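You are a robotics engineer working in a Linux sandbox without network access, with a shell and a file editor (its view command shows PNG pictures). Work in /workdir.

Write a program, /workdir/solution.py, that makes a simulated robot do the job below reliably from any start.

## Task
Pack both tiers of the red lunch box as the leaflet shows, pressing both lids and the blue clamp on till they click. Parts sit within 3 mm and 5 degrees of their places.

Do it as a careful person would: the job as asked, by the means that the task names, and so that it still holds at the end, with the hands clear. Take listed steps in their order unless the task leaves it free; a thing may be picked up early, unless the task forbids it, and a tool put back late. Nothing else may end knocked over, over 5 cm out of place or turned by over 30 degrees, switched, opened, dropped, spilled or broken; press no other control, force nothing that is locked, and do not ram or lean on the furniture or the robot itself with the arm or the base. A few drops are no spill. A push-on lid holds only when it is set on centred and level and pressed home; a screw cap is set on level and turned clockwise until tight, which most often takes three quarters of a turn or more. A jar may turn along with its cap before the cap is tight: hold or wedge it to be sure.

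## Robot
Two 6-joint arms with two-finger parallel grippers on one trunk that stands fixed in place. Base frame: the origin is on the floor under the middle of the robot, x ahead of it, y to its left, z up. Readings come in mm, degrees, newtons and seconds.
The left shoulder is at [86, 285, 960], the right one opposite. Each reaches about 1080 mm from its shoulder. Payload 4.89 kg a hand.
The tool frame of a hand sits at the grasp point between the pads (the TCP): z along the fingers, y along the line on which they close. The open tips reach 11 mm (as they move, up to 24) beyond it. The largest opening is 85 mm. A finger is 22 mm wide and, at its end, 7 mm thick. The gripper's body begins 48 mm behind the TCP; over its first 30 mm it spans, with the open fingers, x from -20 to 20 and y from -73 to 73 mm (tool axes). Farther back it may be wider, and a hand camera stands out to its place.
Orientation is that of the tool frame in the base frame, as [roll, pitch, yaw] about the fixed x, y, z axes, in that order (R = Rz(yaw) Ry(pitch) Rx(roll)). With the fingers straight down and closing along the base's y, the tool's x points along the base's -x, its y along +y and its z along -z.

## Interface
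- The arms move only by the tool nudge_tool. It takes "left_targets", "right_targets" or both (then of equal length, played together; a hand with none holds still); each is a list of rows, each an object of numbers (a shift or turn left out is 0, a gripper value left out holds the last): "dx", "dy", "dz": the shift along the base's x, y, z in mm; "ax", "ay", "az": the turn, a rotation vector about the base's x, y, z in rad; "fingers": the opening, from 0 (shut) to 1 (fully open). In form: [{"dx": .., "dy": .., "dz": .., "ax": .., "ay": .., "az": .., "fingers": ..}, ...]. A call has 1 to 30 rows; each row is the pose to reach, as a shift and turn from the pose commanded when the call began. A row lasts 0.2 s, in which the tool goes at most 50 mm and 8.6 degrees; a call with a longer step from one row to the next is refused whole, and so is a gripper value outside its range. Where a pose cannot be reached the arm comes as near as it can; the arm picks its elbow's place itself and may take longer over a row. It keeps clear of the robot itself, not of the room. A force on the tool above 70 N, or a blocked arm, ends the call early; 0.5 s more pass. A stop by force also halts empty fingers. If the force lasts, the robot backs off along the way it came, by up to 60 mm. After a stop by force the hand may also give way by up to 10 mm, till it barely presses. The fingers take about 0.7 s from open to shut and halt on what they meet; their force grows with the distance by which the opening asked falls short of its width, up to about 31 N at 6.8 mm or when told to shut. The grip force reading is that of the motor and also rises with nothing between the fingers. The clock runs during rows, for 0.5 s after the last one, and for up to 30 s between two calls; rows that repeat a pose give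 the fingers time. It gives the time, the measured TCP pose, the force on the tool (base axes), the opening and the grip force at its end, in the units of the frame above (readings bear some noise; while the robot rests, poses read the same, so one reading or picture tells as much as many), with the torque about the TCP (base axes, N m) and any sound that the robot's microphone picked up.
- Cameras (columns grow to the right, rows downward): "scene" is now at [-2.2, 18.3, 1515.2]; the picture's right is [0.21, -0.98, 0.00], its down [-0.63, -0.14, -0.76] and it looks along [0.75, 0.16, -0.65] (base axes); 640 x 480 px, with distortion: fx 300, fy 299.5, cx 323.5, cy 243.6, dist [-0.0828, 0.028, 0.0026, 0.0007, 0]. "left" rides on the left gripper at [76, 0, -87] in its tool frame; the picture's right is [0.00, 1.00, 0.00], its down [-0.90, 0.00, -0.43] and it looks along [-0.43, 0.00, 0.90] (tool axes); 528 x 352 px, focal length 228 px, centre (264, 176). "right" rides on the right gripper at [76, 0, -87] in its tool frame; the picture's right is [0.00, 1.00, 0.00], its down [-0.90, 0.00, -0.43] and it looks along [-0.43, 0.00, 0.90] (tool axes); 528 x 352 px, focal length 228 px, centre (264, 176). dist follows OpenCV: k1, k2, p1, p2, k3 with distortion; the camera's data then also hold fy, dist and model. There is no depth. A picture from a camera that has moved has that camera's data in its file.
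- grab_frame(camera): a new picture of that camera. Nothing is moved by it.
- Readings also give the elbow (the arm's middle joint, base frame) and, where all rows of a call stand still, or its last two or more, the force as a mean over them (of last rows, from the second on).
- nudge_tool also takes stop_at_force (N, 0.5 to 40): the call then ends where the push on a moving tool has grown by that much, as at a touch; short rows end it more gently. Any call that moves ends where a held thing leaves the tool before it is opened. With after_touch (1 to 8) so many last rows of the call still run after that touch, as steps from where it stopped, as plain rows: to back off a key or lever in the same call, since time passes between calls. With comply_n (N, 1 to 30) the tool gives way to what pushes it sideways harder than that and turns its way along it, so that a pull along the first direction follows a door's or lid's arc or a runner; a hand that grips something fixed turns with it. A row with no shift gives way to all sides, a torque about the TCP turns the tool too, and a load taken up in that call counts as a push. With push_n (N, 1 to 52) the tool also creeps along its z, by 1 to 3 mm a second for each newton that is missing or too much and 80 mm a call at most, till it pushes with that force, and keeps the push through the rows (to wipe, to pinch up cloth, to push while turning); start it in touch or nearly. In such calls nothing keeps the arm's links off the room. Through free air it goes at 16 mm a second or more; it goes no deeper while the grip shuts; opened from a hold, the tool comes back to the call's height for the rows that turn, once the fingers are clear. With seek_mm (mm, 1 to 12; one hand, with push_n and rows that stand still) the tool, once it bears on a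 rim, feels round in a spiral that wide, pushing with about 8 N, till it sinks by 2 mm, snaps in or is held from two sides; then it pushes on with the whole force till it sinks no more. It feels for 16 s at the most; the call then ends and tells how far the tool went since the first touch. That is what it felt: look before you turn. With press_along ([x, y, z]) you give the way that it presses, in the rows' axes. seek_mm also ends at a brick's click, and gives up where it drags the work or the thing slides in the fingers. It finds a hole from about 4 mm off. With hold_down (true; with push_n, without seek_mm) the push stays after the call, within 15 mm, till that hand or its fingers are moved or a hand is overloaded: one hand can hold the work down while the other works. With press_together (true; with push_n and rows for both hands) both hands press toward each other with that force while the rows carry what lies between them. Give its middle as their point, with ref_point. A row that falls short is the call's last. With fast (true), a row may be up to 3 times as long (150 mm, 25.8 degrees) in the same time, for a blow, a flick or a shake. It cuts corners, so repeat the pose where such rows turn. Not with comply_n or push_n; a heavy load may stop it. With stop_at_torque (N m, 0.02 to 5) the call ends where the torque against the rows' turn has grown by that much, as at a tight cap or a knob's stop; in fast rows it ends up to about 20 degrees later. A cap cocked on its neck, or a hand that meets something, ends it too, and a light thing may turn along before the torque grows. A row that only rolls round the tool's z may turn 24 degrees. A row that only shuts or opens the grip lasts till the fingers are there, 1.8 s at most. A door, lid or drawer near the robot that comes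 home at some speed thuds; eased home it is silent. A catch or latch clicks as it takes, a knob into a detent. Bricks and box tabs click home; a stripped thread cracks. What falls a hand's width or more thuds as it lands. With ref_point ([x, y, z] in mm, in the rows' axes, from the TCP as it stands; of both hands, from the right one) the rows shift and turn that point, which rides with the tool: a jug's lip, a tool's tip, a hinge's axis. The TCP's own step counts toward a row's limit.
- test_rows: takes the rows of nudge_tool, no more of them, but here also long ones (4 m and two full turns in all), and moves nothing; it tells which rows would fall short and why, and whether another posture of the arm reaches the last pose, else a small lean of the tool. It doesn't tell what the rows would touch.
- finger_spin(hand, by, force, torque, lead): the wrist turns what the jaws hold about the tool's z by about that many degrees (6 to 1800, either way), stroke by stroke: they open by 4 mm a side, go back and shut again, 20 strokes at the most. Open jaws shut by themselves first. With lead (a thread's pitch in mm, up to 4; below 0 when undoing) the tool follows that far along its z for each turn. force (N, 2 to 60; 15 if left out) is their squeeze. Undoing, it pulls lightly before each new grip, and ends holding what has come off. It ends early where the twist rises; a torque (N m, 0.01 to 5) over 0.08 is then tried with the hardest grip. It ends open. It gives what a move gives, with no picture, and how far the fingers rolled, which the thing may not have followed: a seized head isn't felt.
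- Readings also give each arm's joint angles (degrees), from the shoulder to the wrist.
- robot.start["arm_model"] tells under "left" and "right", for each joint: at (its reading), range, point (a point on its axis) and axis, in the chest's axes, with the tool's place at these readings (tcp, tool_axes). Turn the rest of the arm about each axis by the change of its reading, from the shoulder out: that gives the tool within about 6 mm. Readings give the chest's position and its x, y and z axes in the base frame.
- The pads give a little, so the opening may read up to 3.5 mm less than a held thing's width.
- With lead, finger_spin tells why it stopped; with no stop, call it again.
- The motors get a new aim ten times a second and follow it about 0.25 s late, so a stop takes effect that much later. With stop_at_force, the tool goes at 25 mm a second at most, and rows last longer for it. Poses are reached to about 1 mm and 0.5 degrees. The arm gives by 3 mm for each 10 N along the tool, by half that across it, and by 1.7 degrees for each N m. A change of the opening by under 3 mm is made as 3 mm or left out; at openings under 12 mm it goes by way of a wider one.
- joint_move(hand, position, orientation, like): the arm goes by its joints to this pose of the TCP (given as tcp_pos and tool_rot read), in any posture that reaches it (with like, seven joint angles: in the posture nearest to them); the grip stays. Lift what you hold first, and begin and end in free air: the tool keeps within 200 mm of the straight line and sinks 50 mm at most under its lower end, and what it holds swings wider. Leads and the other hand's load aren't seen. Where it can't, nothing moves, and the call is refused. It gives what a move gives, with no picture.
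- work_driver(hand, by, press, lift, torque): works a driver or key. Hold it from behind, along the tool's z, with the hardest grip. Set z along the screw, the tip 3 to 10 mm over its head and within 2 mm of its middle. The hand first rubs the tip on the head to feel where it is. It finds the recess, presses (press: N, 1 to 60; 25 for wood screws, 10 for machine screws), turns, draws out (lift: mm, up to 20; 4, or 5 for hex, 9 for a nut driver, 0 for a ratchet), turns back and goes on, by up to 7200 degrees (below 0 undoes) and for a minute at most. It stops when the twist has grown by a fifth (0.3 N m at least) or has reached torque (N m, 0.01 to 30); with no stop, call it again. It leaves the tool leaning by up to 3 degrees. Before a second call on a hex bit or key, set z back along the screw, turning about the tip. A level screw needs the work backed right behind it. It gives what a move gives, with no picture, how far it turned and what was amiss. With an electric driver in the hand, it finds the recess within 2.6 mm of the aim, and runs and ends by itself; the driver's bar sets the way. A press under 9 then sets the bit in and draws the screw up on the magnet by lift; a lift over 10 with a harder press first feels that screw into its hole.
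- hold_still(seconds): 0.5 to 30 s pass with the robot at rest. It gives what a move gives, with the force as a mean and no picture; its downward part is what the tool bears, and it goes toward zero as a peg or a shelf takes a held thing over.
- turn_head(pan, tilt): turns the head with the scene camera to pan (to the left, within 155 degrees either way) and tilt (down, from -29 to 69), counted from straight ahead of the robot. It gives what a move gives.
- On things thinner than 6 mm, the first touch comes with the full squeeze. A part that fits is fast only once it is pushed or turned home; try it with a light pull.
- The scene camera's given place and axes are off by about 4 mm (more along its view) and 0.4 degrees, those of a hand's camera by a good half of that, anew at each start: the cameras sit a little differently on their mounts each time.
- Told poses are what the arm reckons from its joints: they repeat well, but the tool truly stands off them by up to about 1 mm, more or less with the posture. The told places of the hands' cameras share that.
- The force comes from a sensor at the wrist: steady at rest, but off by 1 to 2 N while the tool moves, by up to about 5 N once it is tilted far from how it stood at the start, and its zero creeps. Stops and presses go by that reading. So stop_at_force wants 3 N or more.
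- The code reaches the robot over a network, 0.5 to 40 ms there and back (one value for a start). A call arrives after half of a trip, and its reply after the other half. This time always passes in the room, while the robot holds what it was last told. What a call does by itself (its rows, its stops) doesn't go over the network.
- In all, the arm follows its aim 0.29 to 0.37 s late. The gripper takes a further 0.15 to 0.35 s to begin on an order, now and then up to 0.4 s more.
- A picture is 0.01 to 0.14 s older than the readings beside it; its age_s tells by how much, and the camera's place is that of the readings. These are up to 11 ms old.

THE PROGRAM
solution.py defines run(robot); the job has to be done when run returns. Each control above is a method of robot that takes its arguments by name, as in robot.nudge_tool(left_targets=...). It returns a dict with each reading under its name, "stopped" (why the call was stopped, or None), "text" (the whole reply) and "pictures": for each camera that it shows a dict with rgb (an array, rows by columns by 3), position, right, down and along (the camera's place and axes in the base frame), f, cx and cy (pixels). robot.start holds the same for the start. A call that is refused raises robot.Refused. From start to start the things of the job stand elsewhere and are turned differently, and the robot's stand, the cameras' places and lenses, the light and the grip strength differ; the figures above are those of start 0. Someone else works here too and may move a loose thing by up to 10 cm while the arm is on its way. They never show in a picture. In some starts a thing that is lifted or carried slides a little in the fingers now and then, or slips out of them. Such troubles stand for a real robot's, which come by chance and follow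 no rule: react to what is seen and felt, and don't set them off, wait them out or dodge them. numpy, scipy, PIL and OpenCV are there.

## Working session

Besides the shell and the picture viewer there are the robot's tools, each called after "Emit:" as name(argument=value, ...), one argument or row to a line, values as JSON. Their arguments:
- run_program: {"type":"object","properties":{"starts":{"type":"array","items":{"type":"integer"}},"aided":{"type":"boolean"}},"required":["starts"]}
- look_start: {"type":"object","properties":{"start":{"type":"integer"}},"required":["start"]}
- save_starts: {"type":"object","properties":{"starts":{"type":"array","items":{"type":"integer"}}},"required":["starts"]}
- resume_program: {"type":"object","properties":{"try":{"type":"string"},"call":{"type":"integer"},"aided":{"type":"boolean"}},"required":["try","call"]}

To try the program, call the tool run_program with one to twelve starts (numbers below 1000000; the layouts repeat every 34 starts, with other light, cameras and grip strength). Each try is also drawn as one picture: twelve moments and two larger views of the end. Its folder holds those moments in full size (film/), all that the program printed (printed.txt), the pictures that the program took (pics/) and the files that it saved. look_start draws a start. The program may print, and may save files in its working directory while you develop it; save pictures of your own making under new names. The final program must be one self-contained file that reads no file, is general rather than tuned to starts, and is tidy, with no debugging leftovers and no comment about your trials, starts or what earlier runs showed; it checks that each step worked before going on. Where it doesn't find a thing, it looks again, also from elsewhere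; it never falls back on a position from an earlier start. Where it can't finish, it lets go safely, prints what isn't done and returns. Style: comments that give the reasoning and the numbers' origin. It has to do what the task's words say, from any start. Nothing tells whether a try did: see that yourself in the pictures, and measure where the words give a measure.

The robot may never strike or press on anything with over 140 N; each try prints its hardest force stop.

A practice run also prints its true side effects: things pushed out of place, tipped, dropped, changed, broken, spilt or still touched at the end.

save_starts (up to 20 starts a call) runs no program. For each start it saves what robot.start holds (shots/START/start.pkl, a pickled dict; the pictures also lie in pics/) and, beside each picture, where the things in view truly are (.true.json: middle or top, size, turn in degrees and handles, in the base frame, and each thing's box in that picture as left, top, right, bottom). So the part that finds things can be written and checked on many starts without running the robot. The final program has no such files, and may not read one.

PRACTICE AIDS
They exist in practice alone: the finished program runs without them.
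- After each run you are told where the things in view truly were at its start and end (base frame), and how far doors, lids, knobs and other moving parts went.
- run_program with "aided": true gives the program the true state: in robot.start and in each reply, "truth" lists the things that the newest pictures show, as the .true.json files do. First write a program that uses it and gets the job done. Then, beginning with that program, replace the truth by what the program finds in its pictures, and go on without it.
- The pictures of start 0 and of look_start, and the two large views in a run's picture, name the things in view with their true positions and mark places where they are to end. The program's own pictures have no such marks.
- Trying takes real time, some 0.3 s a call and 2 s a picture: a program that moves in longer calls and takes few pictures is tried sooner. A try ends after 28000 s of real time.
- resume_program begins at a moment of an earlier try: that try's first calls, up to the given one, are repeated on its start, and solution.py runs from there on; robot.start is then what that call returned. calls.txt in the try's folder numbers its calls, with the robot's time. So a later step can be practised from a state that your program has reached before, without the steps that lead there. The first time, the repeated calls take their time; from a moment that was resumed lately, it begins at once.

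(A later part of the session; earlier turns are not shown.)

```bash
cd /workdir; cat src/d_table.py
```

```text
# -------------------------------------------------------- what is on the table

TABLE = 730.0           # the table's height; each arm's readings are tied to it by a touch
CELL = 4.0              # of the maps of the table
MAP = block(np.arange(460, 1100, CELL), np.arange(-800, 840, CELL), [0]).reshape(160, -1, 3)
STOCK = ((BOX, 1), (LID, 1), (TIER, 1), (INNER_LID, 1), (CLAMP, 1), (DIVIDER, 1), (SALAD, 1), (STEW, 1),
         (OMELETTE, 2), (TOAST, 2), (ROLL, 3), (TOMATO, 2), (SAUSAGE, 2), (BROCCOLI, 2))
FOUND = 0.3             # the least support of a thing that is really there


def orientations(shape, fallen):
    """The ways in which such a part may lie, coarsely; symmetric ones only once."""
    if shape in (TOMATO, BROCCOLI):
        return [np.eye(3)]
    if shape.form == 'round':
        return [np.eye(3)] + [turn(Z * a) @ turn(X * b) for a in range(0, 360, 20) for b in (15, 30, 50, 99)]
    if shape.form == 'long':
        rolls = [0] if shape is SAUSAGE else range(0, 180, 15)
        leans = [turn(Y * b) @ turn(X * c) for b in (-30, -15, 0, 15, 30) for c in rolls] + [turn(Y * 90)]
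        return [turn(Z * a) @ lean for a in range(0, 180, 12) for lean in leans]
    leans = [np.eye(3)]
    if fallen:
        leans += [turn(axis * b) for axis in (X, Y) for b in (-25, -12, 12, 25)]
        leans += [turn(X * b) for b in (-90, 90, 180)]
    return [turn(Z * a) @ lean for a in range(0, 180, 6) for lean in leans]


def twins(shape, place):
    """The poses in which the part lies just the same."""
    return [place @ pose(axes=turn(Z * a)) for a in range(0, 360, 15 if shape.form == 'round' else 180)]


def mismatch(shape, a, b):
    """The angle between two orientations, leaving aside what looks the same."""
    if shape.form == 'round':
        return angle(a[:3, 2], b[:3, 2])
    if shape is SAUSAGE:
        return 90 - abs(90 - angle(a[:3, 0], b[:3, 0]))
    agreement = (a[:3, :3] * b[:3, :3]).sum(0)
    flips = np.array([(1, 1, 1), (-1, -1, 1), (1, -1, -1), (-1, 1, -1)])[:4 if shape.form == 'long' else 2]
    return float(np.degrees(np.arccos(np.clip(((flips @ agreement).max() - 1) / 2, -1, 1))))


def squared(axes):
    """The nearest orientation with one of the part's own axes upright."""
    k = np.argmax(np.abs(axes[2]))
    return turn_onto(axes[:, k] * np.sign(axes[2, k]), Z) @ axes


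class Table:
    """The table and all things on it, as learned from pictures."""

    def __init__(self):
        self.edge = None        # points along the table's edge
        self.inside = None      # map: distance from that edge
        self.board = None
        self.things = []

    def of(self, shape):
        return [thing for thing in self.things if thing.shape is shape]

    def without(self, *things):
        return [thing for thing in self.things if thing not in things]

    def ground(self, points):
        """The height of the table or the board under the points."""
        return TABLE + 2 * BOARD.half[2] * (self.board.covers(points) if self.board else 0 * points[..., 0])

    def floor_under(self, thing):
        """The highest level surface under a thing's middle."""
        levels = [TABLE if thing is self.board else float(self.ground(thing.middle))]
        for shape, floor in FLOORS.items():
            for other in self.of(shape):
                level = other.middle[2] - shape.half[2] + floor
                if other is not thing and other.covers(thing.middle) and level < thing.middle[2]:
                    levels.append(level)
        return max(levels)

    def room(self, things):
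        """A map of the distance to these things, the board's edge and the table's."""
        taken = ((self.inside == 0) | (self.board.covers(MAP, 2) & ~self.board.covers(MAP, -2))).astype(np.uint8)
        for thing in things:
            cells = ((thing.corners() - MAP[0, 0])[:, 1::-1] / CELL).round().astype(np.int32)
            cv2.fillConvexPoly(taken, cv2.convexHull(cells), 1)
        return ndimage.distance_transform_edt(1 - taken) * CELL

    def space(self, thing, place, ignored=()):
        """The space around a thing when it is in this pose."""
        others = self.without(thing, *ignored)
        there = Thing(thing.shape, place)
        rim = max([other.corners()[:, 2].max() for other in others
                   if other.shape.form == 'flat' and other.shape is not LEAFLET and other.covers(there.middle)] + [TABLE])
        return Space(self, others, there.corners()[:, 2].min(), rim)

    # ---- searching

    def evidence(self, view, shape, others):
        """Per pixel, how much it looks like the shape and whether it counts at all:
        known things of a similar colour say nothing about what is behind them."""
        value = view.colour(shape.colour)
        alike = {shape.colour}.union(*[group for group in LOOK_ALIKES if shape.colour in group])
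        label = np.full_like(value, 2)
        view.paint(label, self.edge, 0)
        for other in sorted(others, key=lambda thing: thing.corners()[:, 2].min()):
            known = other.shape is LEAFLET or other.shape.colour in alike or shape is BOARD
            for points in other.shape.outline:
                view.paint(label, moved(other.pose, points), 2 if known else int(other.shape is BOARD))
        label = cv2.dilate(label, disc(3))
        if shape is TOAST:
            value = np.where(label == 1, np.maximum(view.colour('crust'), value // 4), value)
        weight = view.free * (label < 2)
        return np.dstack([value / np.float32(255) * weight, weight]).astype(np.float32)

    @staticmethod
    def votes(points, views, images):
        """The share of views in which each point has the colour; near views count more."""
        total = 0
        for view, image in zip(views, images):
            nearness = 300 ** 2 / ((points - view.eye) ** 2).sum(-1, keepdims=True)
            total = total + view.read(image, view.project(points)) * nearness
        return total[..., 0] / (total[..., 1] + 0.15)

    def candidates(self, shape, views, images, near, radius, level=None):
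        """Spots on the table where there is a patch of the shape's colour and size."""
        allowed = (self.inside > 0) & (np.linalg.norm(MAP[..., :2] - near[:2], axis=2) < radius + shape.radius)
        points = MAP[allowed]
        points[:, 2] = (self.ground(points) if level is None else level) + np.percentile(shape.skin[:, 2], 70) + shape.half[2]
        votes = np.zeros(allowed.shape)
        votes[allowed] = self.votes(points, views, images)
        size = np.sqrt(shape.half[0] * shape.half[1]) / CELL
        inner, outer = (ndimage.gaussian_filter(votes, k * size) / (ndimage.gaussian_filter(1.0 * allowed, k * size) + 0.01)
                        for k in (0.5, 1.3))
        votes = inner - outer
        peaks = (votes == ndimage.maximum_filter(votes, int(2.2 * shape.half[:2].mean() / CELL) | 1))
        peaks &= (votes > max(0.02, 0.3 * votes.max())) & allowed
        spots = MAP[peaks][np.argsort(-votes[peaks])]
        spots[:, 2] = (self.ground(spots) if level is None else level) + shape.half[2]
        return spots

    def rough_poses(self, shape, views, images, spot, fallen):
        """The poses near a spot that best keep the shape within its colour in all views."""
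        cell = float(np.clip(shape.radius / 22, 1.5, 4))
        span = np.array([1.3 * shape.radius + 12] * 2 + [shape.radius + 12 if fallen else shape.half[2] + 16])
        count = (2 * span / cell).astype(int)
        grid = self.votes(np.indices(count).transpose(1, 2, 3, 0) * cell + spot - span, views, images)
        axes = np.array(orientations(shape, fallen))
        points = shape.sparse[:60 if len(axes) > 400 else 150, :3] @ axes.transpose(0, 2, 1)
        places = np.tile(spot, (len(axes), 1))
        steps = block((-1, 0, 1), (-1, 0, 1), (-1, 0, 1) if fallen else (0,))
        for stride in (4, 4, 2, 2, 1):
            trials = places[:, None] + steps * stride * cell
            cloud = trials[:, :, None] + points[:, None]
            sunk = (self.ground(cloud) - cloud[..., 2]).max(-1)
            lift = np.maximum(sunk, 0) if fallen else sunk
            cloud[..., 2] += lift[..., None]
            trials[..., 2] += lift
            index = np.clip(((cloud - spot + span) / cell + 0.5).astype(int), 0, count - 1)
            merit = ndimage.gaussian_filter(grid, stride / 3)[index[..., 0], index[..., 1], index[..., 2]].mean(-1)
            places, merit = trials[np.arange(len(axes)), merit.argmax(1)], merit.max(1)
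            keep = np.argsort(-merit)[:max(90, 2 * len(axes) // 3)]
            axes, points, places = axes[keep], points[keep], places[keep]
        poses = []
        for candidate in sorted(map(pose, places, axes), key=lambda place: -self.overlap(shape, place, views, images)):
            if len(poses) < 5 and all(mismatch(shape, candidate, other) > 20 for other in poses):
                poses.append(candidate)
        return poses

    @staticmethod
    def overlap(shape, place, views, images):
        """The pixels of its colour that a shape would cover, less the other ones."""
        total = 0.0
        for view, image in zip(views, images):
            cover = np.zeros(image.shape[:2], np.uint8)
            for points in shape.outline:
                view.paint(cover, moved(place, points), 1)
            x, y, wide, high = cv2.boundingRect(cover)
            window = np.s_[y:y + high, x:x + wide]
            total += image[window][cover[window] > 0].sum(0) @ (2.5, -1)
        return total

    def settled(self, thing):
        """The nearest pose in which the thing lies flat on what is under it."""
        axes = np.eye(3) if thing.shape.form == 'round' else squared(thing.pose[:3, :3])
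        depth = (thing.shape.corners @ axes[2]).min()
        return pose(np.r_[thing.middle[:2], self.floor_under(thing) - depth], axes)

    def refine(self, thing, views, others, starts):
        """Fits the thing from each of the poses and keeps the best.  Lying flat is
        likelier than leaning, and can be measured better, so it gets a bonus."""
        def attempt(start, prior, reaches):
            thing.pose = start
            if prior is RESTING:
                thing.pose = self.settled(thing)
            fit([thing], views, [prior], others, reaches)
            sunk = (self.ground(thing.cloud()) - thing.cloud()[:, 2]).max()
            score = support(thing, views, others)
            return score * (1.08 if prior is RESTING else 1) / (1 + max(sunk - 1.5, 0) / 8), score, thing.pose

        def best(results):
            _, thing.score, thing.pose = max(results, key=lambda result: result[0])

        top = thing.pose[:3, 2]
        best([attempt(start, leeway(6, 12), (6, 4, 3, 2, 1.5)) for start in starts])
        best([attempt(start, prior, (4, 3, 2, 1.5))
              for start in self.right_side_up(thing, views, others, top) for prior in (leeway(4, 8), RESTING)])

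    def right_side_up(self, thing, views, others, top):
        """The outline does not tell which side of a food is its top.  These are its
        poses with z through the top; `top` is what was believed so far."""
        if thing.shape is TOMATO:
            return [pose(thing.middle)]
        if thing.shape.form != 'long':
            return [thing.pose]
        if thing.shape is SAUSAGE:
            return [pose(thing.middle, turn(Z * heading(thing.pose[:3, 0])) @ turn(Y * (angle(thing.pose[:3, 0], Z) - 90)))]
        sides = [thing.pose @ pose(axes=turn(X * a)) for a in (0, 90, 180, 270)]
        if thing.shape is OMELETTE:
            # Top and bottom look alike; one that fell off the board points away from it.
            likely = Z + 0.3 * unit(thing.middle - self.board.middle)
            return [max(sides[k::2], key=lambda side: side[:3, 2] @ likely) for k in (0, 1)]
        return [max(sides, key=lambda side: seeds(Thing(thing.shape, side), views, others) + 0.05 * side[:3, 2] @ top)]

    def search(self, shape, views, others, count=1, near=np.zeros(3), radius=1e4, fallen=False, level=None):
        """Up to `count` things of this shape within a radius, the surest first."""
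        images = [self.evidence(view, shape, others) for view in views]
        found = []
        for spot in self.candidates(shape, views, images, near, radius, level)[:count + 2]:
            best = sorted((k for k, view in enumerate(views) if view.read(view.free, view.project(spot)) > 0),
                          key=lambda k: length(views[k].eye - spot))[:6]
            if not best:
                continue
            close = [views[k] for k in best]
            starts = self.rough_poses(shape, close, [images[k] for k in best], spot, fallen or shape.form != 'flat')
            thing = Thing(shape, starts[0])
            self.refine(thing, close, others, starts)
            found.append(thing)
            if sum(thing.score > 0.6 for thing in found) >= count:
                break
        kept = []
        for thing in sorted(found, key=lambda thing: -thing.score):
            if thing.score > FOUND and all(length(thing.middle - other.middle) > 1.5 * shape.half.min() + 3
                                           for other in kept + others if other.shape.form == shape.form):
                kept.append(thing)
        return kept[:count]

    # ---- keeping track

    def shift(self, thing, place):
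        """Notes a thing's new pose.  What is packed goes along with the box's parts."""
        motion = place @ inverse(thing.pose)
        for other in self.things:
            if other is thing or (other.packed and thing.packed and thing.shape in (*FLOORS, LID)):
                other.pose = motion @ other.pose

    def follow(self, base, views):
        """Measures a part of the box again; returns whether it is still about where it was."""
        again, others = Thing(base.shape, base.pose), self.without(base)
        fit([again], views, [RESTING], others, (9, 6, 4, 3, 2, 1.5))
        base.score = support(again, views, others)
        if base.score > FOUND:
            self.shift(base, again.pose)
        return base.score > FOUND

    def locate(self, thing, views, radius):
        """Finds a thing again within a radius of where it was; returns whether it did."""
        others, again = self.without(thing), Thing(thing.shape, thing.pose)
        self.refine(again, views, others, [thing.pose])
        again.score += 0.02
        found = self.search(thing.shape, views, others, 1, thing.middle, radius, again.score < 0.45,
                            self.floor_under(thing) if thing.packed else None)
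        best = max([again] + found, key=lambda other: other.score)
        if best.score > FOUND:
            thing.score = best.score
            self.shift(thing, max(twins(thing.shape, best.pose), key=lambda twin: twin[:3, 0] @ thing.pose[:3, 0]))
        return best.score > FOUND

    def notice(self, views, subject):
        """Checks that the other things in view are still where they were."""
        if subject.packed and subject.shape is not BOX:
            self.follow(max((thing for thing in self.without(subject) if thing.packed and thing.shape in FLOORS),
                            key=lambda thing: thing.middle[2]), views)
        for thing in self.without(subject)[2:]:
            others = self.without(thing)
            if not thing.packed and in_view(thing, views, others) and support(thing, views, others) < 0.15:
                self.locate(thing, views, 120)

    # ---- the first survey

    def patch(self, colour, views, height, allowed):
        """The largest patch of a colour on a level plane, as a rectangle on the map."""
        images = [np.dstack([view.colour(colour) / 255 * view.free, view.free]).astype(np.float32) for view in views]
        mask = (self.votes(MAP + Z * height, views, images) > 0.55) & allowed
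        labels, count = ndimage.label(ndimage.binary_opening(ndimage.binary_fill_holes(mask), disc(15)))
        if not count:
            raise Trouble(f'nothing of the colour "{colour}" is in view')
        return labels == 1 + np.argmax(np.bincount(labels.ravel())[1:])

    def find_furniture(self, views):
        """Finds the table's edges, the board and the leaflet."""
        top = np.zeros(MAP.shape[:2], np.uint8)
        bare = np.argwhere(self.patch('table', views, TABLE, True))
        cv2.fillConvexPoly(top, cv2.convexHull(bare[:, ::-1].astype(np.int32)), 1)
        self.inside = ndimage.distance_transform_edt(np.pad(top, 1))[1:-1, 1:-1] * CELL
        self.edge = MAP[self.inside == CELL] + Z * TABLE

        wood = MAP[self.patch('wood', views, TABLE + 12, self.inside > 8)]
        middle, _, yaw = cv2.minAreaRect(wood[:, :2].astype(np.float32))
        self.board = self.best_resting(BOARD, views, [pose((*middle, TABLE + 6), turn(Z * (yaw + a)))
                                                      for a in (0, 90)])

        # The leaflet stands at the back and faces the robot: try all places there.
        white = [np.dstack([(view.colour('white') / 255 - view.colour('table') / 255) * view.free, view.free])
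                 .astype(np.float32) for view in views]
        sheet = block(np.linspace(-200, 200, 17), [0], (-143, -135, -156, -164)) @ turn(X * 30)
        signs = np.tile((1, 1, -1, -1), 17)     # white above its lower edge, table below
        starts = [pose((x, y, TABLE + LEAFLET.half[2]), turn(Z * (yaw - 90)))
                  for x in range(980, 1200, 8) for y in range(-300, 301, 12) for yaw in (-8, -4, 0, 4, 8)]
        merit = self.votes(np.array([moved(start, sheet) for start in starts]), views, white) @ signs
        self.things = [self.board, self.best_resting(LEAFLET, views, [starts[np.argmax(merit)]])]

    @staticmethod
    def best_resting(shape, views, starts):
        things = [Thing(shape, start) for start in starts]
        for thing in things:
            fit([thing], views, [RESTING], reaches=(12, 8, 5, 3, 2))
            thing.score = support(thing, views, [])
        return max(things, key=lambda thing: thing.score)

    def find_stock(self, views, stock=STOCK):
        """Looks for the parts that are still missing; returns the names of those not found."""
        missing = []
        for shape, count in stock:
            for fallen in (False, True) if shape.form == 'flat' else (True,):
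                if len(self.of(shape)) < count:
                    self.things += self.search(shape, views, self.things, count - len(self.of(shape)), fallen=fallen)
            missing += [shape.name] * (count - len(self.of(shape)))
        return missing

    def face_box(self, views):
        """Turns the box's x toward the end that has the pale ribs for the divider."""
        box = self.of(BOX)[0]

        def paleness(place):
            points = moved(place, block((17.5, 34.2), (-46.5, 46.5), np.arange(-12, 13, 2)))
            colours = []
            for view in views:
                pixels = view.project(points)
                seen = (view.read(view.free, pixels) > 0) & ~hidden(points, view.eye, self.things)
                colours.append(view.read(view.rgb, pixels[seen]))
            red, green, _ = np.vstack(colours).T
            return np.mean(green / np.maximum(red, 20))

        box.pose = max(twins(BOX, box.pose), key=paleness)

    def calibrate(self, all_views):
        """Finds each camera's mounting errors from all the things in its views together."""
        for camera in dict.fromkeys(view.camera for view in all_views):
            views = [view for view in all_views if view.camera is camera]
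            things = [thing for thing in self.things if thing.shape is not LEAFLET
                      and sum(view.read(view.free, view.project(thing.middle)) for view in views) > 1]
            priors = []
            for thing in things:
                flat = self.settled(thing)
                resting = mismatch(thing.shape, flat, thing.pose) < 0.5
                thing.pose = flat if resting else thing.pose
                priors.append(RESTING if resting else leeway(4, 6))
            fit(things, views, priors, self.without(*things), (4, 3, 2, 1.5), camera)

    def take_stock(self, views):
        """Finds everything.  The big parts first serve to calibrate the cameras,
        which the search for the small ones needs."""
        self.find_furniture(views)
        self.find_stock(views, STOCK[:4])
        self.calibrate(views)
        self.things = self.things[:2]
        missing = self.find_stock(views)
        self.calibrate(views)
        return missing


# The heights of the floors over the bottoms of these parts.
FLOORS = {BOX: 4.0, INNER_LID: 2.5, TIER: 9.5}
```

```bash
cd /workdir; cat src/e_arm.py src/f_plan.py
```

```text
# ---------------------------------------------------------------------- arms

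FULL_STRETCH = 808      # upper arm and forearm are 425 and 392 long; the elbow stays a little bent
ROOMY = 18              # clearance that is enough for travelling
OPEN = 85


def posture(sign, tools):
    """For tool poses: the arm's stretch, its last joint's angle, and points along its
    wrist and forearm.  The lengths are those of the robot's arm model."""
    shoulder = np.array([60, 420 * sign, 960])
    fingers, thumb = tools[..., :3, 2], tools[..., :3, 0]
    wrist = tools[..., :3, 3] - 242 * fingers - shoulder
    radius = np.maximum(np.hypot(wrist[..., 0], wrist[..., 1]), 135)
    swing = np.arctan2(wrist[..., 1], wrist[..., 0]) + sign * np.arcsin(134 / radius)
    aside = np.stack([-np.sin(swing), np.cos(swing), 0 * swing], -1)
    link = unit(np.cross(fingers, aside))
    joint = wrist - 100 * link
    forearm = joint + 134 * sign * aside
    roll = np.degrees(np.arctan2((thumb * np.cross(link, fingers)).sum(-1), -(thumb * link).sum(-1)))
    links = np.stack([joint, (joint + forearm) / 2] + [forearm * share for share in (1, 0.87, 0.74)], -2)
    return np.linalg.norm(forearm, axis=-1), roll, links + shoulder


def blend(a, b, step=40, winding=0):
    """Poses from a to b, each at most a step and 7.5 degrees after the last.  The turn
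    is split into a lean and a turn about the vertical, so what is level at both
    ends stays level on the way."""
    lean = turn_vector(turn_onto(b[2, :3], a[2, :3]))
    yaw = heading(b[:3, :3] @ (a[:3, :3] @ turn(lean))[0]) + winding
    shift = b[:3, 3] - a[:3, 3]
    count = int(max(length(shift) / step, (abs(yaw) + length(lean)) / 7.5)) + 1
    return [pose(a[:3, 3] + t * shift, turn(Z * yaw * t) @ a[:3, :3] @ turn(lean * t))
            for t in np.arange(1, count + 1) / count]


def block_gap(points, blocks, gap):
    """The least distance from the points to the blocks, if it is under the given gap."""
    for x0, x1, y0, y1, z0, z1 in blocks:
        x, y, z = points[:, (points[2] > z0 - gap) & (points[2] < z1 + gap)]
        apart = np.maximum.reduce([x0 - x, x - x1, y0 - y, y - y1, z0 - z, z - z1])
        gap = min(gap, apart.min(initial=gap))
    return float(gap)


@functools.lru_cache(maxsize=256)
def hand_corners(opening):
    return np.vstack([block((x0, x1), (-y1, y1), (z0, z1)) for x0, x1, _, y1, z0, z1 in hand_blocks(opening)])


def hand_gap(tool, opening, points, gap=ROOMY):
    local = moved(inverse(tool).astype(np.float32), points).T
    local[1] = np.abs(local[1])
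    return block_gap(local[:, (np.abs(local[0]) < 94 + gap) & (local[1] < 85 + gap)], hand_blocks(opening), gap)


class Space:
    """The room that the table and some things leave for an arm.  Where a part is taken
    or set down, the floor is what it rests on and the rim what it has to be lifted over."""

    def __init__(self, table, things, floor=TABLE, rim=TABLE):
        self.table, self.rim = table, rim
        self.middles = np.array([thing.middle for thing in things]).reshape(-1, 3)
        self.radii = np.array([thing.shape.radius for thing in things])
        self.clouds = []
        for thing in things:
            cloud, up = thing.cloud(), thing.shape.skin[:, 3:] @ thing.pose[2, :3]
            cloud = cloud[(up > -0.9) & (cloud[:, 2] > floor + 1) & ((up < 0.9) | (thing is not table.board))]
            self.clouds.append(cloud[np.argsort(cloud[:, 2])].astype(np.float32))

    def lift(self, bottom):
        """How far a part with its bottom at this height goes straight up to be free."""
        return np.maximum(self.rim + 12 - bottom, 25)

    def points(self, around, radius):
        """The things' surface points near these places and not far below them."""
        apart = np.linalg.norm(self.middles[:, None] - around, axis=2).min(1) - self.radii
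        lowest = around[:, 2].min() - radius
        return np.vstack([np.empty((0, 3), np.float32)]
                         + [cloud[np.searchsorted(cloud[:, 2], lowest):]
                            for cloud, near in zip(self.clouds, apart < radius + 60) if near])

    def headroom(self, points):
        return float((points[:, 2] - self.table.ground(points)).min())

    def gap(self, arm, tool, opening, enough=ROOMY):
        """The clearance of the hand and the arm from the things, up to what is enough."""
        corners = moved(tool, hand_corners(opening))
        links = posture(arm.sign, tool)[2]
        thick = 62      # the wrist's housings reach this far from their axes
        gap = min(enough, self.headroom(links) - thick) if self.headroom(corners) > -0.5 else -9
        if gap > 0:
            near = self.points(links, thick + gap)
            gap = min([gap] + [np.linalg.norm(near - link, axis=1).min(initial=1e3) - thick for link in links])
        return hand_gap(tool, opening, self.points(corners, gap), gap) if gap > 0 else gap

    def shaft(self, arm, tool, opening, enough=12):
        """The clearance at a pose and on the way straight up from it."""
        for height in (0, 14, 30):
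            enough = self.gap(arm, shifted(tool, Z * height), opening, enough) if enough > 0 else enough
        return enough

    def widest(self, arm, tool, width):
        """The opening that leaves the fingers as much room outside as toward the part."""
        return max((width + 2 * play for play in (1.5, 2, 3, 4, 5, 6.5, 8)), key=lambda opening: min(
            (opening - width) / 2, self.shaft(arm, tool, opening) + (opening - width) / 8))

    def load_gap(self, shape, place, enough=ROOMY):
        """The clearance of a part's bounding block."""
        corners = moved(place, shape.corners)
        local = moved(inverse(place), self.points(corners, enough)).T
        return block_gap(local, [np.c_[-shape.half, shape.half].ravel()], min(enough, self.headroom(corners)))


class Arm:
    """One arm with its gripper and camera, and the part that it holds."""

    def __init__(self, robot, side, table):
        self.robot, self.side, self.table = robot, side, table
        self.sign = 1 if side == 'left' else -1
        self.load = self.hold = self.grip = None    # the held part, its pose in the tool frame, the grip
        self.clicks = 0
        self.bias = 0.0                             # added to its heights; found by touching the table
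        self.read(robot.start)
        self.aim = self.tool
        self.camera = Camera(robot.start['pictures'][side], self.tool)
        self.parking = pose((450, 560 * self.sign, 1050), turn(Y * 180))

    def read(self, reply):
        def value(name):
            return np.array(reply[f'{self.side}_{name}'], float)

        self.tool = pose(value('tcp_pos') + Z * self.bias,
                         Rotation.from_euler('xyz', value('tool_rot'), degrees=True).as_matrix())
        self.force, self.torque, self.opening = value('contact_force'), value('ft_torque'), float(value('width'))
        self.clicks += any(sound in str(reply.get('heard')) for sound in ('snap', 'click'))
        if self.load:
            self.load.pose = self.tool @ self.hold

    def space(self):
        return Space(self.table, self.table.without(self.load))

    def strain(self, tools):
        """A cost for leaning and for nearing the arm's limits; infinite beyond them."""
        stretch, roll, _ = posture(self.sign, tools)
        lean = np.degrees(np.arccos(np.clip(-tools[..., 2, 2], -1, 1)))
        cost = (lean / 20) ** 2 + np.maximum(stretch - 780, 0) / 20 + np.maximum(np.abs(roll) - 120, 0) / 40
        return np.where((stretch < FULL_STRETCH) & (np.abs(roll) < 165) & (lean < 63), cost, np.inf)

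    # ---- moving

    def play(self, poses, opening=None, pressing=False, **options):
        """Goes through the poses and comes to rest; returns whether a force stopped it.
        Unless the tool is pressing, the next move counts from where it is measured."""
        for first in range(0, len(poses), 20):      # 20 rows stay under half a turn
            rows = []
            for target in poses[first:first + 20]:
                values = np.r_[target[:3, 3] - self.aim[:3, 3],
                               np.radians(turn_vector(target[:3, :3] @ self.aim[:3, :3].T))]
                rows.append(dict(zip(('dx', 'dy', 'dz', 'ax', 'ay', 'az'), values.tolist())))
                if opening is not None:
                    rows[-1]['fingers'] = float(np.clip((opening - 0.4) / OPEN, 0, 1))
            reply = self.robot.nudge_tool(**{f'{self.side}_targets': rows + rows[-1:]}, **options)
            self.read(reply)
            stopped = reply['stopped'] or ''
            self.aim = target if pressing and not stopped else self.tool
            if 'force' in stopped and 'stop_at_force' in options:
                return True
            if stopped and opening is None:
                raise Mishap(f'the {self.side} arm was {stopped}')
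        if not pressing and length(self.tool[:3, 3] - target[:3, 3]) > 6:
            raise Mishap(f'the {self.side} arm fell short')
        return False

    def go(self, target, step=25, **options):
        """Moves straight, so many mm in a row."""
        return self.play(blend(self.aim, target, step), **options)

    def rise(self, height):
        self.play(self.within_reach(blend(self.aim, shifted(self.aim, Z * height), 15)))

    def set_fingers(self, opening):
        if abs(opening - self.opening) > 1:
            self.play([self.aim] * 3, opening)

    def within_reach(self, poses):
        """The poses, drawn in toward the shoulder where they are too far."""
        poses = np.array(poses)
        for _ in range(4):
            stretch, _, links = posture(self.sign, poses)
            inward = unit((links[:, -1] - links[:, -2]) * (1, 1, 0))
            poses[:, :3, 3] += inward * np.maximum(stretch - FULL_STRETCH, 0)[:, None]
        return list(poses)

    def clearance(self, space, tool):
        opening = round(self.opening)
        gap = min(space.gap(self, tool, opening), space.headroom(moved(tool, hand_corners(opening))))
        return min(gap, space.load_gap(self.load.shape, tool @ self.hold)) if self.load else gap

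    def travel(self, target):
        """Goes up, across and down, as low as there is room, turning the way that
        the wrist's last joint allows."""
        space, start = self.space(), self.aim
        tight = min(self.clearance(space, start), self.clearance(space, target), 8) - 1
        for level in np.arange(min(start[2, 3], target[2, 3]), 1200, 25):
            ends = [shifted(end, Z * max(level - end[2, 3], 0)) for end in (start, target)]
            for winding in (0, -360, 360):
                across = self.within_reach(ends[:1] + blend(*ends, 40, winding))
                roll = posture(self.sign, np.array(across))[1]
                if np.abs(np.diff(roll)).max() > 90 or np.abs(roll).max() > 173:
                    continue
                up, down = (self.within_reach(blend(*pair)) for pair in ((start, ends[0]), (ends[1], target)))
                if (all(self.clearance(space, tool) >= ROOMY for tool in across)
                        and all(self.clearance(space, tool) > tight for tool in up + down)):
                    self.play(up + across + down)
                    return
        raise Mishap(f'the {self.side} arm has no free way')

    def park(self):
        if length(self.tool[:3, 3] - self.parking[:3, 3]) > 10:
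            self.travel(self.parking)

    # ---- looking

    def look(self):
        """A picture from where the hand is."""
        rgb = self.robot.grab_frame(camera=self.side)['pictures'][self.side]['rgb']
        return View(rgb, self.camera, self.tool, self.opening)

    def viewpoint(self, eye, course, slant, ray=Z):
        """The tool pose in which a ray of the camera starts at the eye, and runs with this
        heading at this angle from straight down."""
        ray = self.camera.mount[:3, :3] @ ray
        axes = turn(Z * course) @ turn(Y * (180 - slant)) @ turn_onto(ray, Z)
        return pose(eye - axes @ self.camera.mount[:3, 3], axes)

    def viewpoints(self, thing, count, distance):
        """Tool poses from which much of the thing shows, from different sides."""
        space, others = self.space(), self.table.without(thing)
        rays = unit(np.array([(0, -0.18, 1), (0, 0.1, 1)]))     # over the fingers or between them
        options = []
        for course, slant, ray in itertools.product(range(0, 360, 30), (22, 34, 46), rays):
            sight = turn(Z * course) @ turn(Y * -slant) @ -Z
            tool = self.viewpoint(thing.middle - distance * sight, course, slant, ray)
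            strain = float(self.strain(tool))
            if strain < 9 and self.clearance(space, tool) >= ROOMY:
                seen = seen_skin(thing, View(None, self.camera, tool, self.opening), others, thing.shape.sparse)[1]
                options.append((tool, sight, seen, strain, float(posture(self.sign, tool)[1])))
        chosen, roll = [], posture(self.sign, self.tool)[1]

        def worth(option):
            _, sight, seen, strain, its_roll = option
            new = seen & ~np.any([other[2] for other in chosen] + [~seen], axis=0)
            apart = min([1.0] + [angle(sight, other[1]) / 50 for other in chosen])
            return (new.sum() + seen.sum() * apart) / (1 + strain / 20 + abs(its_roll - roll) / 1500)

        while options and len(chosen) < count:
            chosen.append(options.pop(int(np.argmax([worth(option) for option in options]))))
        return [option[0] for option in sorted(chosen, key=lambda option: abs(option[4] - roll))]

    def look_at(self, thing, count=2, farther=0):
        """Pictures of the thing from several sides, from where it fills a fifth or more of their height."""
        self.set_fingers(OPEN)
        views = []
        for extra in (0, 50, 100):
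            for tool in self.viewpoints(thing, count - len(views), 150 + thing.shape.radius + farther + extra):
                self.travel(tool)
                views.append(self.look())
            if len(views) == count:
                break
        return views


# ------------------------------------------------------------------ planning

Grip = collections.namedtuple('Grip', 'tool width ask cost')
Move = collections.namedtuple('Move', 'cost arm grip start goal')
SNUG = 3        # how much wider than a part the fingers have to open at least


def pinch(spot, axis, width, ask, depths, lean, cost=0.0, offsets=(0,)):
    """Grips that close along an axis on a spot of a part and come from up to `lean` off
    its top.  The tips go a depth past the spot, and the pads sit an offset beside it."""
    grips = []
    for sign, a, depth, offset in itertools.product((1, -1), range(-lean, min(lean + 1, 180), 10), depths, offsets):
        fingers = turn(axis * a) @ -(Y if axis is Z else Z)
        thumb = np.cross(sign * axis, fingers)
        place = spot + fingers * (depth - tip_reach(ask or width)) + thumb * offset
        grips.append(Grip(pose(place, np.c_[thumb, sign * axis, fingers]), width, ask,
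                          cost + (depths[0] - depth) / 5 + abs(offset) / 6))
    return grips


def food_pinches(shape, give, depths, cost=0.0):
    """Long food is held by its ends, where the box leaves room for the fingers, or else
    by its sides."""
    return [grip for axis, half, extra in zip((X, Y, Z), shape.half, (0, 4, 4))
            for grip in pinch(0 * Z, axis, 2 * half, 2 * half - give, depths, 180, cost + extra,
                              (0, -5, 5) if axis is X else (0, -9, 9))]


def wall_pinches():
    return [grip for side in (-1, 1)
            for spot, axis, cost in (((0, 50.5, 13), Y, 0), ((40, 50.5, 13), Y, 2), ((-40, 50.5, 13), Y, 2),
                                     ((84.5, 0, 13), X, 4))
            for grip in pinch(side * np.array(spot) * (1, 1, side), axis, 3, 0, (10,), 30, cost)]


@functools.cache
def grips_for(shape):
    """Rigid parts get the full squeeze.  Food would be crushed by that, so the fingers
    only close by as much as makes it push back with about 2.5 N."""
    grips = {
        BOX: wall_pinches,
        TIER: wall_pinches,
        DIVIDER: lambda: pinch(9 * Z, Y, 2, 0, (10,), 40, 0, (0, -20, 20)),
        INNER_LID: lambda: pinch(-0.5 * Z, Y, 6, 0, (5, 2, -1), 30) + pinch(-0.5 * Z, X, 60, 0, (5, 2, -1), 30, 8),
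        LID: lambda: [grip for x in (-42.5, 42.5) for axis, width, cost in ((Y, 26, 0), (X, 52, 6))
                      for grip in pinch((x, 0, 5.5), axis, width, 0, (4.5, 2, -1), 30, cost)],
        CLAMP: lambda: pinch(47.5 * Z, Y, 8, 0, (7.5, 5, 2), 30) + pinch(47.5 * Z, X, 50, 0, (7, 4.5, 2), 40, 6),
        ROLL: lambda: food_pinches(ROLL, 7, (10, 6, 3)),
        TOAST: lambda: food_pinches(TOAST, 2, (6.5, 3.5, 1, -2)),
        OMELETTE: lambda: food_pinches(OMELETTE, 6.5, (8, 5, 2, -1)),
        SAUSAGE: lambda: food_pinches(SAUSAGE, 2, (6, 3.5)),
        SALAD: lambda: pinch(11 * Z, Y, 45, 42, (14, 8), 70),
        STEW: lambda: pinch(11 * Z, Y, 45, 42, (14, 8), 70),
        TOMATO: lambda: pinch(0 * Z, Y, 23.8, 21, (7.5, 4), 40, 0, (0, -4, 4)),
        BROCCOLI: lambda: pinch(1 * Z, Y, 23.8, 21, (8, 4), 180, 0, (0, -4, 4)),
    }[shape]()
    own = shape.skin[:, :3].astype(np.float32)
    return [grip for grip in grips
            if all(hand_gap(grip.tool, grip.width + play, own, 2) > 1.4 for play in (5, 16))]


def starts_for(thing):
    """The poses, each with a cost, in which the thing may be taken."""
    if thing.shape.form == 'round':
        return [(place, 0) for place in twins(thing.shape, thing.pose)]
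    if thing.shape is DIVIDER:
        # Far out the hand has to lean; this light part tips to suit the pads as they close.
        top = pose(Z * (thing.shape.half[2] - 9))
        return [(thing.pose @ top @ pose(axes=turn(X * a)) @ inverse(top), abs(a)) for a in (0, -10, 10, -20, 20)]
    return [(thing.pose, 0)]


class End:
    """One end of a move by one arm: what it costs to hold a part in any of these poses."""

    def __init__(self, arm, space, shape, options, grips):
        self.arm, self.space, self.grips = arm, space, grips
        self.places, costs = map(np.array, zip(*options))
        self.tools = self.places[:, None] @ np.array([grip.tool for grip in grips])
        bottoms = (self.places[:, 2, :3] @ shape.corners.T).min(1) + self.places[:, 2, 3]
        raised = self.tools.copy()
        raised[..., 2, 3] += space.lift(bottoms)[:, None]
        # The tips swing down as they close; they stay 1.8 mm over what the part rests on.
        tips = np.array([hand_corners(round(grip.ask or grip.width))[:16] for grip in grips])
        lowest = np.einsum('pgk,gck->pgc', self.tools[..., 2, :3], tips).min(-1) + self.tools[..., 2, 3]
        self.least = np.where(lowest > bottoms[:, None] + 1.8,
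                              costs[:, None] + np.maximum(arm.strain(self.tools), arm.strain(raised)), np.inf)

    def best(self, index, limit):
        """The lowest cost with one of the grips, if it is under the limit, and the pose for it."""
        result = (np.inf, None)
        for k in np.argsort(self.least[:, index]):
            if self.least[k, index] >= min(limit, result[0]):
                break
            gap = self.space.shaft(self.arm, self.tools[k, index], self.grips[index].width + SNUG)
            cost = self.least[k, index] + (9 * np.exp(-gap / 2.5) - 0.07 if gap > 0 else np.inf)
            if cost < result[0]:
                result = (cost, self.places[k])
        return result


def best_move(arms, thing, goals, here, there):
    """The best way to take a thing to one of the goals, or None.  `here` and `there`
    are the spaces at the two ends."""
    grips, best = grips_for(thing.shape), Move(60, None, None, None, None)
    for arm in arms:
        take = End(arm, here, thing.shape, starts_for(thing), grips)
        put = End(arm, there, thing.shape, goals, grips)
        own, put_least = np.array([grip.cost for grip in grips]), put.least.min(0)
        bounds = own + take.least.min(0) + put_least
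        for index in np.argsort(bounds):
            if bounds[index] >= best.cost - 0.1:
                break
            taking, start = take.best(index, best.cost - own[index] - put_least[index])
            putting, goal = put.best(index, best.cost - own[index] - taking)
            if own[index] + taking + putting < best.cost:
                best = Move(own[index] + taking + putting, arm, grips[index], start, goal)
    return best if best.arm else None


def hand_down(points):
    """Tool poses with the fingers straight down at these points."""
    tools = np.tile(pose(axes=turn(Y * 180)), points.shape[:-1] + (1, 1))
    tools[..., :3, 3] = points
    return tools


def spare_reach(arm, points):
    """By how much the arm could stretch farther, with its fingers straight down there."""
    return FULL_STRETCH - posture(arm.sign, hand_down(points))[0]


def free_spots(table, thing, arms, takers, keep_clear=()):
    """For each arm a few roomy spots near the thing that one of the takers reaches too."""
    room = table.room(table.without(thing, table.board) + list(keep_clear))
    points = MAP + Z * (TABLE + 60)
    merit = np.minimum(room, thing.shape.radius + 45) - np.linalg.norm(MAP[..., :2] - thing.middle[:2], axis=2) / 40
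    merit += np.minimum(np.max([spare_reach(arm, points) for arm in takers], axis=0) - 40, 0)
    merit[room < length(thing.shape.half[:2]) + 5] = -np.inf
    spots = []
    for arm in arms:
        left = merit + np.minimum(spare_reach(arm, points) - 40, 0)
        for _ in range(2):
            spot = MAP[np.unravel_index(np.argmax(left), left.shape)]
            if left.max() > -30 and all(length(spot - other) > 20 for other in spots):
                spots.append(spot)
            left[np.linalg.norm(MAP - spot, axis=2) < 60] = -np.inf
    return spots


def resting_goals(table, thing, spots):
    """Poses in which the thing may be set down on the spots: upright if possible, else on
    a side.  Then its top had better face the robot, as the hand will have to come from
    there, and another way than now, where it could not be righted."""
    goals, shape = [], thing.shape
    rolls = {'long': {0: 0, 90: 15, -90: 15, 180: 30}, 'round': {0: 0}, 'flat': {0: 0}}[shape.form]
    if shape is BROCCOLI:
        rolls = {0: 0, 60: 15, 90: 20}
    for spot, yaw, roll in itertools.product(spots, range(0, 360, 30), rolls):
        axes = turn(Z * yaw) @ turn(X * roll)
        height = table.ground(spot) - (shape.corners @ axes[2]).min()
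        again = 0 < abs(roll) < 180 and angle(axes[:, 2], thing.pose[:3, 2]) < 40
        goals.append((pose(spot + Z * height, axes), rolls[roll] + 12 * max(axes[0, 2] + 0.5 * bool(roll), 0) + 8 * again))
    return goals


def nearer_box(table, arms, places):
    """The nearest free pose of the box in which the arms reach all its places, and the
    food that lies there.  A big part has to be reached by an arm that can fetch it."""
    box = table.of(BOX)[0]
    food = [thing for thing in table.things if thing.shape.form != 'flat' and not thing.packed]
    room = table.room(table.without(box, *food))
    options = np.array([pose(box.middle + shift, turn(Z * yaw) @ box.pose[:3, :3])
                        for shift in block(np.arange(-200, 41, 10), np.arange(-160, 161, 10), [0])
                        for yaw in range(-90, 91, 15)])
    spare = np.full(len(options), np.inf)
    for place in places:
        points = options[:, :3] @ place.local[:, 3] + Z * (place.level - TABLE + 2 * place.shape.half[2] + 45)
        points[:, 2] += 60 * (place.shape is CLAMP)
        fetchers = [arm for arm in arms if place.shape.form != 'flat' or place.shape is DIVIDER
                    or any(spare_reach(arm, thing.middle) > -60 for thing in table.of(place.shape))]
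        spare = np.minimum(spare, np.max([spare_reach(arm, points) for arm in fetchers or arms], axis=0))
    rim = np.einsum('pij,nj->pni', options[:, :3, :3], block(np.linspace(-86, 86, 9), np.linspace(-54, 54, 7), [0]))
    cells = np.clip(((rim + options[:, None, :3, 3] - MAP[0, 0])[..., :2] / CELL).round().astype(int), 0, np.array(room.shape) - 1)
    gaps = room[cells[..., 0], cells[..., 1]].min(1)
    local = np.einsum('pji,pnj->pni', options[:, :3, :3], np.array([thing.middle for thing in food]) - options[:, None, :3, 3])
    in_way = (np.abs(local[..., :2]) < BOX.half[:2] + np.array([thing.shape.radius + 4 for thing in food])[:, None]).all(-1)
    travel = np.linalg.norm(options[:, :3, 3] - box.middle, axis=1) + 30 * np.linalg.norm(options[:, :3, 0] - box.pose[:3, 0], axis=1)
    cost = travel + 60 * in_way.sum(1) + 4 * np.maximum(18 - gaps, 0) + np.where(spare > 15, 0, 300 - 10 * spare) + 1e4 * (gaps < 8)
    cost[np.argmin(travel)] = 0 if spare[np.argmin(travel)] > 5 else 1e3
    best = np.argmin(cost)
    return options[best], [thing for thing, near in zip(food, in_way[best] & (travel[best] > 1)) if near]
```

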